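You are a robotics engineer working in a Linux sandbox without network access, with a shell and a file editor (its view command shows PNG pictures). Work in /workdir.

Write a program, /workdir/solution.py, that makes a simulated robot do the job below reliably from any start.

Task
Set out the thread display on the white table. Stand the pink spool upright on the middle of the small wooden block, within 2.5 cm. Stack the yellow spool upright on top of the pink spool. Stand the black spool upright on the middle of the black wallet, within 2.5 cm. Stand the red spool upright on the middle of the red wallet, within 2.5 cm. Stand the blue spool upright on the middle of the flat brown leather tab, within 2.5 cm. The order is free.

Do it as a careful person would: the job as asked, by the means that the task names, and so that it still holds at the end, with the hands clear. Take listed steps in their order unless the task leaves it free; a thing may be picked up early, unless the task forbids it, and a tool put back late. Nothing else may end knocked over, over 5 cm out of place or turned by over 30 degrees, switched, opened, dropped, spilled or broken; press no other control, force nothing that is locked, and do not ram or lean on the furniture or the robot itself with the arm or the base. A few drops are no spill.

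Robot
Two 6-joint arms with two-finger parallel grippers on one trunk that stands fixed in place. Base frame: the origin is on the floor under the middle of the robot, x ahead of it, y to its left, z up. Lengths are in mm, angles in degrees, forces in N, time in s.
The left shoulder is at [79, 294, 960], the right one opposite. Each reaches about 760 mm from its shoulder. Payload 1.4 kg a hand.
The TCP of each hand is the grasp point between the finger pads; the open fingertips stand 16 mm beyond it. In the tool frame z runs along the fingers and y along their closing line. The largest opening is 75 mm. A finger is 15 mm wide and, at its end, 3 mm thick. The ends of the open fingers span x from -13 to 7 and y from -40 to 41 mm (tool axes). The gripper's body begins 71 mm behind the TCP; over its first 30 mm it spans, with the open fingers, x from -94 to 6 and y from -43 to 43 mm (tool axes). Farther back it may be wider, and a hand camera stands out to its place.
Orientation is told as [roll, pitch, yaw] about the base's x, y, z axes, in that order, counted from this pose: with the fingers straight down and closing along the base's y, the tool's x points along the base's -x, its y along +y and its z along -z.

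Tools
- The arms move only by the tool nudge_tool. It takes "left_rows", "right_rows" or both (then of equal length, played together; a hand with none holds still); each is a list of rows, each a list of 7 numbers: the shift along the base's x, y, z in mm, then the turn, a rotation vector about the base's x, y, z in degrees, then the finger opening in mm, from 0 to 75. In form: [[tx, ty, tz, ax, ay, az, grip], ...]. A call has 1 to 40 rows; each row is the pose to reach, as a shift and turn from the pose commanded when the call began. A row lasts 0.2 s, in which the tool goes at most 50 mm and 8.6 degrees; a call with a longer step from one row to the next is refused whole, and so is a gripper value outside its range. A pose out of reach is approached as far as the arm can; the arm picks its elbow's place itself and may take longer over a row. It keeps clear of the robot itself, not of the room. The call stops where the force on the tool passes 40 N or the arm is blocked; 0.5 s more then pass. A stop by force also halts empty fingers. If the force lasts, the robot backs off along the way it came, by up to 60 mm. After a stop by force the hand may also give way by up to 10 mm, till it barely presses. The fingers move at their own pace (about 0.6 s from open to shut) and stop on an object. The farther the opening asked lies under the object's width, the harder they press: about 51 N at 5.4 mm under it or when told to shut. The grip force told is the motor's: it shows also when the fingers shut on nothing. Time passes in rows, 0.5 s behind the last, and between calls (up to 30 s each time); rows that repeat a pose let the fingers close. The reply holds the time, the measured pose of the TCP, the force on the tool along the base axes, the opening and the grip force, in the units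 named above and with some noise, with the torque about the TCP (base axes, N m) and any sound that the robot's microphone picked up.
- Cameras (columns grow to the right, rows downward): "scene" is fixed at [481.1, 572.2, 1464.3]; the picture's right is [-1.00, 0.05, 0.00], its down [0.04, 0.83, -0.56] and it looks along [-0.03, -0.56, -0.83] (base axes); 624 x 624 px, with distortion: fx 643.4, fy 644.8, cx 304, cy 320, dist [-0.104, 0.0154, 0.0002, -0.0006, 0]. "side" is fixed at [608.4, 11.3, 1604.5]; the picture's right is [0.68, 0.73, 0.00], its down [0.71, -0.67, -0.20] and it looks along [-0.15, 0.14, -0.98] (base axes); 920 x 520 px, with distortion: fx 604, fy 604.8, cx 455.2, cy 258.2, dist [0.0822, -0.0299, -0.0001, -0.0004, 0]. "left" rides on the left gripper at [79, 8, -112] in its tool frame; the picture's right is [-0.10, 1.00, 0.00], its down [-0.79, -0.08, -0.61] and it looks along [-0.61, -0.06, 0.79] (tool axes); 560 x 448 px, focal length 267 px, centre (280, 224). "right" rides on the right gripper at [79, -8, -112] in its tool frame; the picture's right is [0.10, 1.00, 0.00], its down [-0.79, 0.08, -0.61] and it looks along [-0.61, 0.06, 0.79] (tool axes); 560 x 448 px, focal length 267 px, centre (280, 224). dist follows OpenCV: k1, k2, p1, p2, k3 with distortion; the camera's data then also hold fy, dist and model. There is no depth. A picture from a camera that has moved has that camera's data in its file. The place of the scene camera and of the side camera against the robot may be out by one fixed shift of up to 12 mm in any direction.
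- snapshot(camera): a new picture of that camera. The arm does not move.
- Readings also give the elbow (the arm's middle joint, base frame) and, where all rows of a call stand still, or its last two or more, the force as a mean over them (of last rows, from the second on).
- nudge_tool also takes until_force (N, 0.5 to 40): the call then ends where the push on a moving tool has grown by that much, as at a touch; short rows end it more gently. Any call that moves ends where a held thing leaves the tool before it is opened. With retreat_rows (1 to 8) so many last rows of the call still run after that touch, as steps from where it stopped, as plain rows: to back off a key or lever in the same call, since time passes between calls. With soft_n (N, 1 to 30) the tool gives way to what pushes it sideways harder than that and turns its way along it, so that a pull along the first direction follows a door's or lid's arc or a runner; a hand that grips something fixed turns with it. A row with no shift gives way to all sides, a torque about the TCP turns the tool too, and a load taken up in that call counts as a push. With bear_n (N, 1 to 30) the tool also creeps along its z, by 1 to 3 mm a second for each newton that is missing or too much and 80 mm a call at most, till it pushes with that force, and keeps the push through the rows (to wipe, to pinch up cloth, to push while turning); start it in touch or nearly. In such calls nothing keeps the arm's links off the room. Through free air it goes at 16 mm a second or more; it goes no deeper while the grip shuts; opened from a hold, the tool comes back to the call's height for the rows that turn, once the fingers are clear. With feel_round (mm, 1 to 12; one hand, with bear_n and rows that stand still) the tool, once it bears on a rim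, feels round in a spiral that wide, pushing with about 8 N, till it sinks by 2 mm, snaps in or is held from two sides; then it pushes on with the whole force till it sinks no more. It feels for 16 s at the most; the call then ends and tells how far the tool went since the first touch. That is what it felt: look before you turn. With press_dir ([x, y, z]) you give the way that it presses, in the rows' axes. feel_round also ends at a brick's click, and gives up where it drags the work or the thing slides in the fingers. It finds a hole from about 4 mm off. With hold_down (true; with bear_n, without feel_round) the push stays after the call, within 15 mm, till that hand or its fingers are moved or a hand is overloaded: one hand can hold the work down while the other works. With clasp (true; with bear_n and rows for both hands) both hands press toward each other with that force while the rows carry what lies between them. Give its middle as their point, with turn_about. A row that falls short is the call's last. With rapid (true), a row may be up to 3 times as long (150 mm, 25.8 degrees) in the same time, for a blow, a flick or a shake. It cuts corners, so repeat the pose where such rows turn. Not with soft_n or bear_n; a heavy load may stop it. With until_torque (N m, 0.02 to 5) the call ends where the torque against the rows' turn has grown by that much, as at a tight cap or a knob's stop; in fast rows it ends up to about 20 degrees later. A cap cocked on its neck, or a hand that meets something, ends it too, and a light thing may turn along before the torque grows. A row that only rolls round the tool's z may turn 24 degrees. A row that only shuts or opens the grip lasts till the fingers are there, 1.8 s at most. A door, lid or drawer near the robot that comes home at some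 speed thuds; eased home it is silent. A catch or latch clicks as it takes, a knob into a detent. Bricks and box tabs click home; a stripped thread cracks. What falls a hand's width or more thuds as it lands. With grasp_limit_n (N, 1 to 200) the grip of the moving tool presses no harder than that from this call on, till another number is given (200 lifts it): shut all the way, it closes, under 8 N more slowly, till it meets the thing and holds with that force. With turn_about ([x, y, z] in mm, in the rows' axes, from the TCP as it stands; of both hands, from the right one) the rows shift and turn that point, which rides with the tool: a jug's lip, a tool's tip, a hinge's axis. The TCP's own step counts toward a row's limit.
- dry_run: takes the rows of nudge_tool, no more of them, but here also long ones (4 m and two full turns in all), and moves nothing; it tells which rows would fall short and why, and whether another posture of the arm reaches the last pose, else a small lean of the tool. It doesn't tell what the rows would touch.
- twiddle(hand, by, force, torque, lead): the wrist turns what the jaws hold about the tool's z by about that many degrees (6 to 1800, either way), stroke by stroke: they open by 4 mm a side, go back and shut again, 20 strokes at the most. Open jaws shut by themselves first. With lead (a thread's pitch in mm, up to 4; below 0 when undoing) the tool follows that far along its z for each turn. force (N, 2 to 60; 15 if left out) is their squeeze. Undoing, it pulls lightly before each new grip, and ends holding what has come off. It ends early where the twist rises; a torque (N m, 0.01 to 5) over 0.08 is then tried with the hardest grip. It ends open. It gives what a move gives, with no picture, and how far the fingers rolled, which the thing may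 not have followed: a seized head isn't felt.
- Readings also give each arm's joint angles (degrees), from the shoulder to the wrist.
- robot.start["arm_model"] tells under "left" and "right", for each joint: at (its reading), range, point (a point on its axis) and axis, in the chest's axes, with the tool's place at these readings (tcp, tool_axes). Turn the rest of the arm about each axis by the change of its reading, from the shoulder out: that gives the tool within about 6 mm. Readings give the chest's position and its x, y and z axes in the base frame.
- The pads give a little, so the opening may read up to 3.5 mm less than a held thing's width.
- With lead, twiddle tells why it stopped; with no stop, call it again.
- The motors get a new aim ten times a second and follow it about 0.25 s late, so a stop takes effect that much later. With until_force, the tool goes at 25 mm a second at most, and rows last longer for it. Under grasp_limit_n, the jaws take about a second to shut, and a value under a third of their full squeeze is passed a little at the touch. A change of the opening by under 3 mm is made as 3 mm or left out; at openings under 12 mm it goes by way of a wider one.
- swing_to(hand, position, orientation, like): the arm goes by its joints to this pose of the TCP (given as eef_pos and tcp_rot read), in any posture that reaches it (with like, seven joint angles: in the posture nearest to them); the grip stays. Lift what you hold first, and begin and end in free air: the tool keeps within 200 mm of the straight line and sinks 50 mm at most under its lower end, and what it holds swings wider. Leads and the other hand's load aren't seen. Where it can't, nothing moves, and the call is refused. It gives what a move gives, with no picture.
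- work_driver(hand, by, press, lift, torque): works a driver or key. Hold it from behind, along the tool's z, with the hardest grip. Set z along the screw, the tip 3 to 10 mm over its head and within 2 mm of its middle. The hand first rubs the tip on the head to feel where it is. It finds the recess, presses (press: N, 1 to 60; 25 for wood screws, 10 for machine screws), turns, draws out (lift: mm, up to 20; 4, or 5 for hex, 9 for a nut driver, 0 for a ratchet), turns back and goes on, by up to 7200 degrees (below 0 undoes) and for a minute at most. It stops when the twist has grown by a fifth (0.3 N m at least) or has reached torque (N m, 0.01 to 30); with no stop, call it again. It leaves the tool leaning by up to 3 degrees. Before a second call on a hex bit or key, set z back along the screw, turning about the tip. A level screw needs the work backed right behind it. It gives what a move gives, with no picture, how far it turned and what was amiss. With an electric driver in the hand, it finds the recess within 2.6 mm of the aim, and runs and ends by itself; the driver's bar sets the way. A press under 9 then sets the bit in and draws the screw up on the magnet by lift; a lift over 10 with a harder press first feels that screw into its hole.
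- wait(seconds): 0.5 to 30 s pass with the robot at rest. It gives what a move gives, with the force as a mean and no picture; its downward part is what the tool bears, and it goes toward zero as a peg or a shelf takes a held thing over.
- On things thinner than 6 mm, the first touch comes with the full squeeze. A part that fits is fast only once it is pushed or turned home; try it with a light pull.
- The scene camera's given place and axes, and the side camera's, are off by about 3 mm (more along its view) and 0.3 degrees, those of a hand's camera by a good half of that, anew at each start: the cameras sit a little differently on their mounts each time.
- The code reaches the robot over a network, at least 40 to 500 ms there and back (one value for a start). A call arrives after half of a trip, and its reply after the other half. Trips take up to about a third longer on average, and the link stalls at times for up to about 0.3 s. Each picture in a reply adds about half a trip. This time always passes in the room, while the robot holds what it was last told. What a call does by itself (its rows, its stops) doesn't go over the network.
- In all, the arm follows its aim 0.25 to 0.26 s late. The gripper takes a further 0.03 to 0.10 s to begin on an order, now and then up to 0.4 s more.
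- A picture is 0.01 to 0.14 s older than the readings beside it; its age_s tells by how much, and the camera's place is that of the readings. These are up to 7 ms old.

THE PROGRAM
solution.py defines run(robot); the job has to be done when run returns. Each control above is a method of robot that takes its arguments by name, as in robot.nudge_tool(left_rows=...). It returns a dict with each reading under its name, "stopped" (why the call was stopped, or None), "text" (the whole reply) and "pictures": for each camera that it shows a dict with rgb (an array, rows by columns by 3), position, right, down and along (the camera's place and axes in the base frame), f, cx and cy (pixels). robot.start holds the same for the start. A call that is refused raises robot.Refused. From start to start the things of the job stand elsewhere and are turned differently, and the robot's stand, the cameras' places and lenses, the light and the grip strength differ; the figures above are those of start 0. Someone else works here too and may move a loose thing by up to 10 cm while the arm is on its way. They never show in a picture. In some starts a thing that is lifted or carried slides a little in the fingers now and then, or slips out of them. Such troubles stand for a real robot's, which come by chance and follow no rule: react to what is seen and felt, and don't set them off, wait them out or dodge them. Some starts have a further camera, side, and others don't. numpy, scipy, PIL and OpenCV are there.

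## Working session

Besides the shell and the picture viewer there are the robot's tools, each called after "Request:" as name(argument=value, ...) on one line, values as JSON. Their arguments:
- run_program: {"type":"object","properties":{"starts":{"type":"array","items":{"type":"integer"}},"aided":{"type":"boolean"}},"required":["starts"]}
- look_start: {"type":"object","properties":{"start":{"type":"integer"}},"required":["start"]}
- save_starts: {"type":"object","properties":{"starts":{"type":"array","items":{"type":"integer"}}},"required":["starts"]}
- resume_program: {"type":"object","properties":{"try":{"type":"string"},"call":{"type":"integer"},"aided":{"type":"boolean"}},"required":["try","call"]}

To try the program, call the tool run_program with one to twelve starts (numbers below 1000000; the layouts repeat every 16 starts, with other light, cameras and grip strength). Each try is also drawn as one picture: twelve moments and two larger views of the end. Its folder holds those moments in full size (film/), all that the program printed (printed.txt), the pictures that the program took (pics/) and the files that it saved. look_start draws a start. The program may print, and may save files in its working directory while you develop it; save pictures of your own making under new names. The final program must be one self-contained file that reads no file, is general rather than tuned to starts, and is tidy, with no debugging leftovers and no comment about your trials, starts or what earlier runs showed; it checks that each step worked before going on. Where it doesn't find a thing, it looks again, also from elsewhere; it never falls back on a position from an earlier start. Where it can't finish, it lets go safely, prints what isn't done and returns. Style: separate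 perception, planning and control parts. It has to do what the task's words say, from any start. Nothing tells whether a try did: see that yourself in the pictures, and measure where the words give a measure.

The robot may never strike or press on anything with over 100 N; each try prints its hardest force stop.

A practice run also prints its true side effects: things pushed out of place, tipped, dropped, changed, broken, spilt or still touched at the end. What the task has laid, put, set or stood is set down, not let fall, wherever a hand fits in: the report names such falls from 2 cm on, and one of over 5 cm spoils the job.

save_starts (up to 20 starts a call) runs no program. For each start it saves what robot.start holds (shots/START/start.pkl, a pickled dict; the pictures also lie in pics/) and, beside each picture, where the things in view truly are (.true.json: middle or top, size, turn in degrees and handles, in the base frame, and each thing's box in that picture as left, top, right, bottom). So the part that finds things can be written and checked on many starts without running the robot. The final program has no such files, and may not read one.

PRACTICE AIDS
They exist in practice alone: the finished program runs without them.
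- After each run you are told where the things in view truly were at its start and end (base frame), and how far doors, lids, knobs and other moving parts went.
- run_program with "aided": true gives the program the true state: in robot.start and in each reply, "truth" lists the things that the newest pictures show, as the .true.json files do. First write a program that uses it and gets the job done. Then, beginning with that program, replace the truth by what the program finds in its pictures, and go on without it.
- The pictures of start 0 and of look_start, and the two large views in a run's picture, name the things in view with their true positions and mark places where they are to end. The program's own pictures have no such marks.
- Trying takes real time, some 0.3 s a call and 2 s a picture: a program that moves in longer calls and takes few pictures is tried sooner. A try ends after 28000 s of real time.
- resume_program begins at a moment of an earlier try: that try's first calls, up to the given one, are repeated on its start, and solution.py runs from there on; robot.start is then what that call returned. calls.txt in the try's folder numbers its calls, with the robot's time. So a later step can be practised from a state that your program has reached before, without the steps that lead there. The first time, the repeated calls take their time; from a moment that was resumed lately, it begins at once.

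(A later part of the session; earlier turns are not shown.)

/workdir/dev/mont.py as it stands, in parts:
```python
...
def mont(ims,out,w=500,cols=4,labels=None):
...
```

```bash
cd /workdir; ls runs | tail -30; ls runs/036_start90000 runs/036_start90000/film; ls runs/036_start90000/pics | wc -l; cat dev/mont.py; head -70 runs/036_start90000/calls.txt | cut -c1-160
```

```text
032_start80008
032_start80009
032_start80010
033_start70006
034_start70006
035_start70006
036_start90000
036_start90001
036_start90002
036_start90003
036_start90004
036_start90005
036_start90006
036_start90007
036_start90008
036_start90009
036_start90010
036_start90011
037_start90012
037_start90013
037_start90014
037_start90015
037_start91234
037_start92347
037_start93461
037_start94572
037_start95689
037_start96790
037_start97807
037_start98918
runs/036_start90000:
calls.txt
film
film.png
pics
printed.txt
solution.py

runs/036_start90000/film:
00_0s.png
01_33s.png
02_59s.png
03_74s.png
04_100s.png
05_128s.png
06_146s.png
07_172s.png
08_203s.png
09_238s.png
10_289s.png
11_310s.png
158
import sys,cv2,numpy as np
def mont(ims,out,w=500,cols=4,labels=None):
    L=[]
    h=max(int(round(i.shape[0]*w/i.shape[1])) for i in ims)
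    for k,im in enumerate(ims):
        im=cv2.resize(im,(w,int(round(im.shape[0]*w/im.shape[1]))),interpolation=cv2.INTER_AREA if im.shape[1]>w else cv2.INTER_CUBIC)
        im=cv2.copyMakeBorder(im,0,h-im.shape[0],0,0,cv2.BORDER_CONSTANT)
        if labels: cv2.putText(im,str(labels[k]),(5,20),0,0.6,(0,255,0),2)
        L.append(im)
    while len(L)%cols: L.append(L[0]*0)
    cv2.imwrite(out,np.vstack([np.hstack(L[k:k+cols]) for k in range(0,len(L),cols)]))
if __name__=='__main__':
    w=int(sys.argv[1]);cols=int(sys.argv[2]);fs=sys.argv[3:]
    mont([cv2.imread(f) for f in fs],'/tmp/m.png',w,cols,[f.split('/')[-1][:-4] for f in fs])
1 14.4 s nudge_tool
2 18.9 s nudge_tool
3 19.2 s snapshot
4 19.9 s snapshot
5 20.5 s snapshot
6 21.1 s snapshot
7 32.7 s nudge_tool
8 33.0 s snapshot
9 35.5 s nudge_tool
10 35.9 s snapshot
11 39.3 s nudge_tool
12 40.5 s nudge_tool
13 40.9 s snapshot
14 43.0 s nudge_tool
15 44.5 s nudge_tool
16 46.0 s nudge_tool
17 46.3 s snapshot
18 52.8 s nudge_tool
19 53.1 s snapshot
20 55.6 s nudge_tool
21 55.9 s snapshot
22 58.5 s nudge_tool
23 58.8 s snapshot
24 61.6 s nudge_tool
25 63.0 s nudge_tool
26 65.9 s nudge_tool
27 66.2 s snapshot
28 73.9 s nudge_tool
29 74.3 s snapshot
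30 74.7 s snapshot
31 75.3 s snapshot
32 75.8 s snapshot
33 88.9 s nudge_tool
34 89.2 s snapshot
35 91.3 s nudge_tool
36 91.7 s snapshot
37 94.5 s nudge_tool
38 95.8 s nudge_tool
39 96.2 s snapshot
40 97.9 s nudge_tool
41 99.2 s nudge_tool
42 100.4 s nudge_tool
43 100.7 s snapshot
44 102.7 s nudge_tool
45 104.2 s nudge_tool
46 105.6 s nudge_tool
47 106.0 s snapshot
48 112.8 s nudge_tool
49 113.1 s snapshot
50 115.6 s nudge_tool
51 116.9 s nudge_tool
52 117.2 s snapshot
53 119.5 s nudge_tool
54 119.8 s snapshot
55 121.9 s nudge_tool
56 122.2 s snapshot
57 123.9 s nudge_tool
58 125.4 s nudge_tool
59 128.2 s nudge_tool
60 128.6 s snapshot
61 136.0 s nudge_tool
62 136.3 s snapshot
63 136.8 s snapshot
64 137.3 s snapshot
65 137.8 s snapshot
66 146.4 s nudge_tool
67 146.7 s snapshot
68 147.9 s snapshot
69 148.3 s snapshot
70 148.9 s snapshot
```

```bash
cd /workdir; for r in 036_start90000 036_start90002 036_start90005 036_start90009 037_start90013 037_start91234 037_start93461; do echo $r; ls runs/$r/pics | grep png | grep -v -e left -e right | tr '\n' ' '; echo; done; for r in runs/036_* runs/037_*; do echo -n "$(basename $r):$(ls $r/pics | grep -c 'side.png') "; done; echo; cat runs/037_start90013/printed.txt; sed -n 1,45p runs/037_start90013/calls.txt | tr '\n' ';'
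```

```text
036_start90000
000_scene.png 000_side.png 004_scene.png 005_side.png 037_scene.png 038_side.png 078_scene.png 079_side.png 085_scene.png 086_side.png 091_scene.png 092_side.png 121_scene.png 122_side.png 149_scene.png 150_side.png 180_scene.png 181_side.png 
036_start90002
000_scene.png 000_side.png 004_scene.png 005_side.png 037_scene.png 038_side.png 070_scene.png 071_side.png 077_scene.png 078_side.png 083_scene.png 084_side.png 112_scene.png 113_side.png 140_scene.png 141_side.png 178_scene.png 179_side.png 
036_start90005
000_scene.png 000_side.png 004_scene.png 005_side.png 036_scene.png 037_side.png 066_scene.png 067_side.png 100_scene.png 101_side.png 107_scene.png 108_side.png 113_scene.png 114_side.png 143_scene.png 144_side.png 174_scene.png 175_side.png 
036_start90009
000_scene.png 000_side.png 004_scene.png 005_side.png 036_scene.png 037_side.png 067_scene.png 068_side.png 074_scene.png 075_side.png 080_scene.png 081_side.png 115_scene.png 116_side.png 143_scene.png 144_side.png 175_scene.png 176_side.png 
037_start90013
000_scene.png 000_side.png 004_scene.png 005_side.png 024_scene.png 025_side.png 044_scene.png 045_side.png 074_scene.png 075_side.png 103_scene.png 104_side.png 133_scene.png 134_side.png 164_scene.png 165_side.png 
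037_start91234
000_scene.png 000_side.png 004_scene.png 005_side.png 038_scene.png 039_side.png 083_scene.png 084_side.png 090_scene.png 091_side.png 096_scene.png 097_side.png 125_scene.png 126_side.png 154_scene.png 155_side.png 196_scene.png 197_side.png 
037_start93461
000_scene.png 000_side.png 004_scene.png 005_side.png 040_scene.png 041_side.png 076_scene.png 077_side.png 083_scene.png 084_side.png 089_scene.png 090_side.png 128_scene.png 129_side.png 159_scene.png 160_side.png 195_scene.png 196_side.png 
036_start90000:9 036_start90001:7 036_start90002:9 036_start90003:7 036_start90004:7 036_start90005:9 036_start90006:7 036_start90007:7 036_start90008:7 036_start90009:9 036_start90010:7 036_start90011:7 037_start90012:7 037_start90013:8 037_start90014:7 037_start90015:7 037_start91234:9 037_start92347:7 037_start93461:9 037_start94572:7 037_start95689:7 037_start96790:7 037_start97807:7 037_start98918:7 
Taking the red spool with the right hand.
Setting the red spool on the red wallet.
Setback: the red wallet is not where it was.
Setting the red spool on the red wallet.
Taking the blue spool with the right hand.
Setting the blue spool on the leather tab.
Taking the pink spool with the left hand.
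Setting the pink spool on the wooden block.
Taking the yellow spool with the left hand.
Setting the yellow spool on the pink spool.
Taking the black spool with the left hand.
Setting the black spool on the black wallet.
All five spools stand in their places.
1 15.1 s nudge_tool;2 19.6 s nudge_tool;3 19.9 s snapshot;4 20.2 s snapshot;5 20.5 s snapshot;6 20.8 s snapshot;7 33.3 s nudge_tool;8 33.5 s snapshot;9 35.9 s nudge_tool;10 36.1 s snapshot;11 38.9 s nudge_tool;12 39.1 s snapshot;13 40.7 s nudge_tool;14 42.1 s nudge_tool;15 43.4 s nudge_tool;16 43.6 s snapshot;17 49.0 s nudge_tool;18 49.2 s snapshot;19 51.5 s nudge_tool;20 51.7 s snapshot;21 52.1 s snapshot;22 52.4 s snapshot;23 52.7 s snapshot;24 67.8 s nudge_tool;25 68.0 s snapshot;26 70.2 s nudge_tool;27 71.3 s nudge_tool;28 71.5 s snapshot;29 73.7 s nudge_tool;30 73.9 s snapshot;31 76.1 s nudge_tool;32 77.4 s nudge_tool;33 80.6 s nudge_tool;34 80.8 s snapshot;35 88.8 s nudge_tool;36 89.0 s snapshot;37 89.3 s snapshot;38 89.7 s snapshot;39 90.1 s snapshot;40 102.2 s nudge_tool;41 102.4 s snapshot;42 104.9 s nudge_tool;43 105.2 s snapshot;44 108.0 s nudge_tool;45 108.2 s snapshot;
```

View /workdir/runs/037_start90013/film.png

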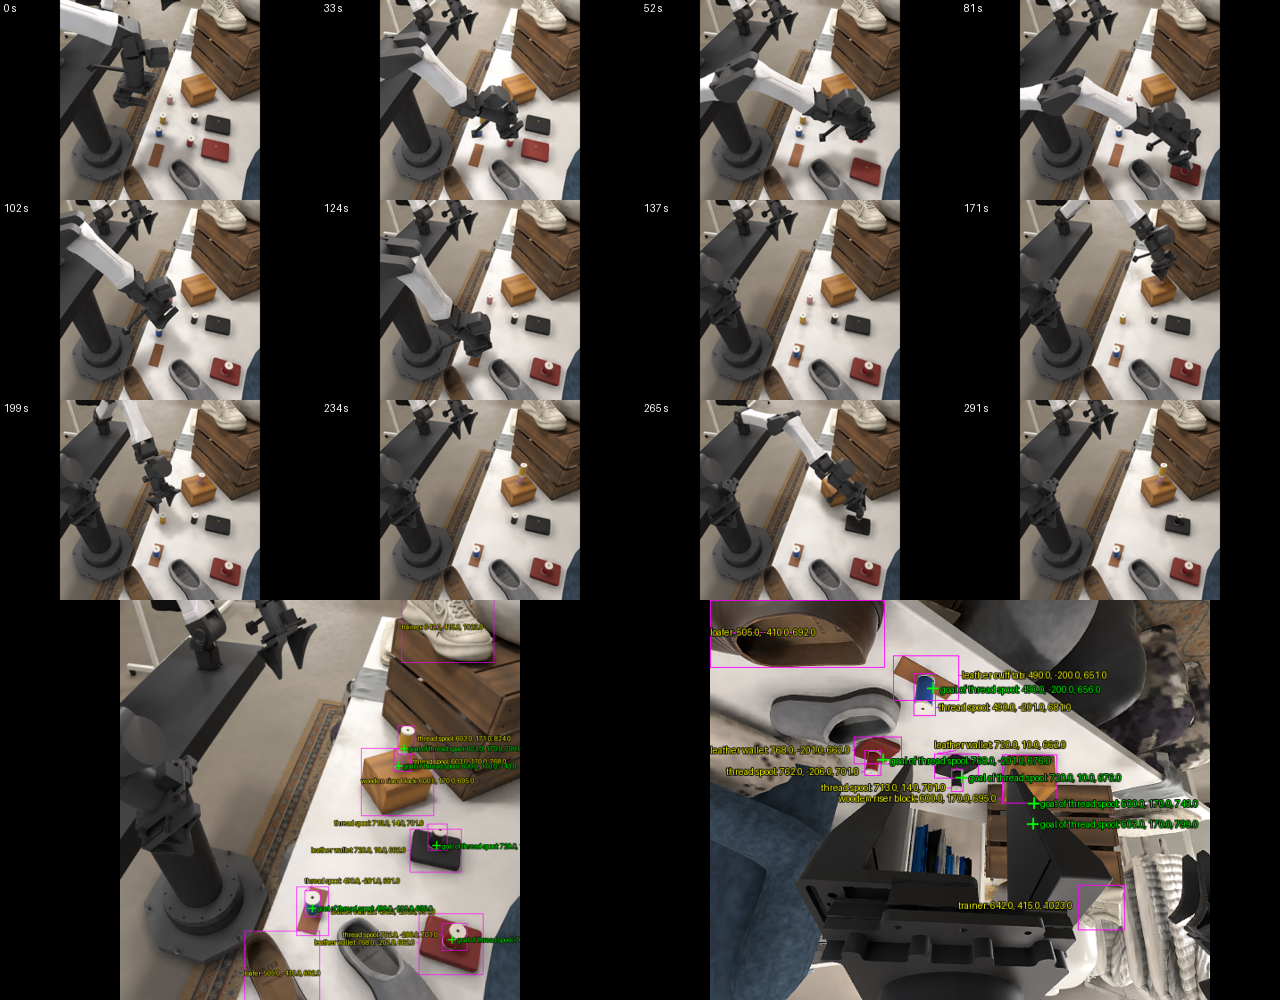

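```bash
cd /workdir; export OMP_NUM_THREADS=1; python - <<'E'
import sys,cv2
sys.path.insert(0,'dev')
from mont import mont
S=[('036_start90000','079','092'),('036_start90002','071','084'),('036_start90005','101','114'),('036_start90009','068','081'),('037_start91234','084','097'),('037_start93461','077','090')]
ims=[];L=[]
for r,a,b in S:
    for k in (a,b):
        im=cv2.imread(f'runs/{r}/pics/{int(k)-1:03d}_scene.png')
        ims.append(im); L.append(r[-5:]+' '+k)
mont(ims,'/tmp/m.png',380,4,L)
E
```

```text
(no output)
```

View /tmp/m.png

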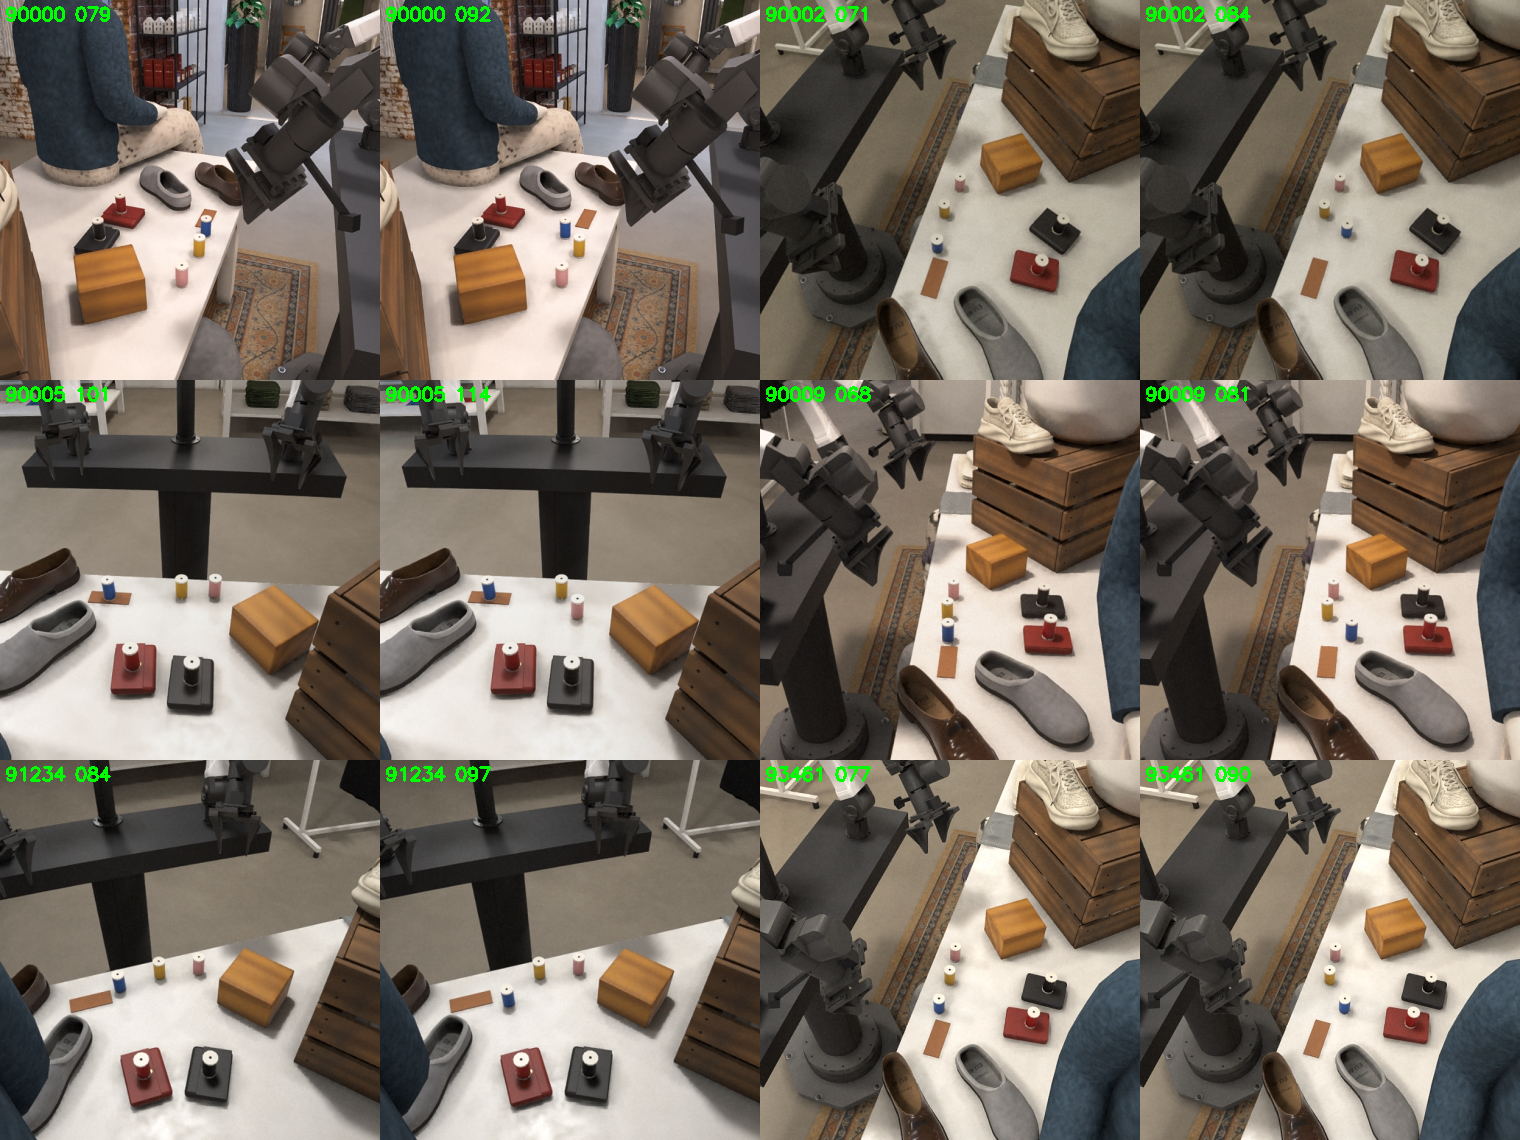

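```bash
cd /workdir; md5sum solution.py runs/036_start90000/solution.py runs/037_start98918/solution.py; cp solution.py dev/keep/clean_v4.py; grep -n -i -E 'open\(|truth|pickle|imwrite|np\.load|np\.save|debug|dbg|TODO|trial|import ' solution.py; echo ---; grep -n '#' solution.py | grep -v '====' ; echo ---; grep -n 'print(' solution.py; python -m pyflakes solution.py 2>&1 | head; echo ---; sed -n '1480,1600p' solution.py
```

```text
9f9228c0c81d3523d1b0cf355ae4fc7b  solution.py
9f9228c0c81d3523d1b0cf355ae4fc7b  runs/036_start90000/solution.py
9f9228c0c81d3523d1b0cf355ae4fc7b  runs/037_start98918/solution.py
10:import itertools
11:from collections import namedtuple
13:import cv2
14:import numpy as np
15:from scipy.spatial.transform import Rotation
886:                                       key=lambda trial: merit(*trial[0][1]))
---
31:# Geometry: poses, the arms and the shapes of the things
244:# Perception
247:# Hue and its half range in degrees, least and greatest saturation, least brightness.
585:    # ---- the hands
624:    # ---- the things
697:    # ---- the pictures
1006:# Planning
1012:# The tool is to be at pose(name) @ on_spool.
1014:# The spool is to be at pose(base) @ on_base; the table is the base None.
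1082:    # ---- what is left to do
1131:    # ---- grasps and places
1200:    # ---- reach and room
1240:    # ---- routes
1286:# Control
1434:    # ---- looking
1471:    # ---- moving
1515:            # From close by, a lying spool may show little but its white end.
---
1407:            print(f"Setback: {setback}.")
1430:            print(f"Not done: the {name} does not stand on the {GOALS[name]}.")
1432:            print("All five spools stand in their places.")
1505:        print(f"Taking the {name} with the {side} hand.")
1544:        print(f"Setting the {name} on the {place.base or 'table'}.")
python3.13: No module named pyflakes
---

    def move(self, side, pose, pace):
        self.hands[side].follow([self.planner.line(side, self.world.joints[side], pose)], pace)

    def rise(self, side, height):
        above = raised(self.world.tool(side), height)
        for _ in range(3):
            self.move(side, above, self.SLOW)
            if self.world.tool(side)[2, 3] > above[2, 3] - 9:
                return

    def home_in(self, side, watched, aim, within):
        """Moves to aim(), which follows from the estimate, and looks, till the hand is seen to be there."""
        for _ in range(4):
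            for _ in range(4):
                if miss(self.world.tool(side), aim()) > 0.7 * within:
                    self.move(side, aim(), self.SLOW)
            self.look(side, watched)
            if miss(self.world.tool(side), aim()) < within:
                return
        if miss(self.world.tool(side), aim()) > 3 * within:
            raise Setback(f"the {side} hand does not get to its aim")

    def take(self, pick):
        world, hand, name, side = self.world, self.hands[pick.side], pick.name, pick.side
        print(f"Taking the {name} with the {side} hand.")

        def aim(height):
            return lambda: raised(world.pose(name) @ pick.on_spool, height)

        hand.opening = OPEN
        self.go(side, aim(75)(), self.FAST)
        self.look(side, name)
        self.home_in(side, name, aim(45), 5)
        if is_lying(world.pose(name)):
            # From close by, a lying spool may show little but its white end.
            self.home_in(side, None, aim(12), 3)
            self.home_in(side, None, aim(0), 2.5)
        else:
            self.home_in(side, name, aim(0), 2.5)
        hand.grip(2 * Spool.radius + 8)
        hand.grip(2 * Spool.radius - 12)
        if not hand.is_holding():
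            raise Setback(f"the fingers did not close on the {name}")
        world.grasp(side, name)
        self.rise(side, 12)
        self.look(side, None)

    def deliver(self, side):
        """Stands the held spool on its goal or, where that cannot be reached, on a free spot."""
        name, in_hand, _ = self.world.held[side]
        self.deliveries += 1
        place = self.planner.place(side, name, in_hand, self.planner.destination(name))
        if place.cost < NO_PLAN and self.deliveries < 5:
            self.stand(side, place)
        else:
            self.put_aside(side)

    def put_aside(self, side):
        name, in_hand, _ = self.world.held[side]
        self.stand(side, self.planner.place(side, name, in_hand, None))

    def stand(self, side, place):
        world, (name, planned_hold, _) = self.world, self.world.held[side]
        print(f"Setting the {name} on the {place.base or 'table'}.")

        def target():
            return (world.pose(place.base) if place.base else np.eye(4)) @ place.on_base

        def aim(height):
            def tool():
                if miss(world.held[side].in_hand, planned_hold) > 12:
                    raise Setback(f"the {name} has slid in the fingers")
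                return raised(target() @ np.linalg.inv(world.held[side].in_hand), height)
            return tool

        within = 2 if place.base in GOALS else 5
        self.go(side, aim(38)(), self.CAREFUL)
        self.look(side, place.base)
        self.home_in(side, place.base, aim(12), within)
        self.lower(side, place.base, target)
        if place.base and not self.planner.is_in_place(name, world.load_pose(side)):
            raise Setback(f"the {name} has come down off the middle")
        self.hands[side].grip(2 * Spool.radius + 6)
        world.release(side)
        self.planner.fallen.discard(name)
        self.hands[side].grip(OPEN)
        self.rise(side, 55)
        self.look(side, None)

    def lower(self, side, base, target):
        """Lowers the held spool till it is seen to be down or, with the joints' friction taken up, sinks no more."""
        world, hull = self.world, SHAPES[self.world.held[side].name].hull

        def gap():
            return place_points(world.load_pose(side), hull)[:, 2].min() - place_points(target(), hull)[:, 2].min()

        for push in range(6):
            before = gap()
            depth = min(before - 0.5, 4.5 if push else np.inf)
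            self.move(side, raised(world.tool(side), -depth), self.GENTLE)
            self.look(side, base)
            if gap() < 2.8 or (push and before - gap() < 0.3 * depth):
                break
        if gap() > 15:
            raise Setback("the spool does not come down")

    def back_off(self):
        """Keeps hold of a spool that is still in the hand and looks round; frees an empty hand."""
        for side, hand in self.hands.items():
            if side in self.world.held:
                self.rise(side, 30)
                if not hand.is_holding():
                    self.planner.fallen.add(self.world.held.pop(side).name)
            if side not in self.world.held and hand.opening < OPEN:
                hand.grip(OPEN)
        self.survey()


def run(robot):
    Job(robot).run()
```

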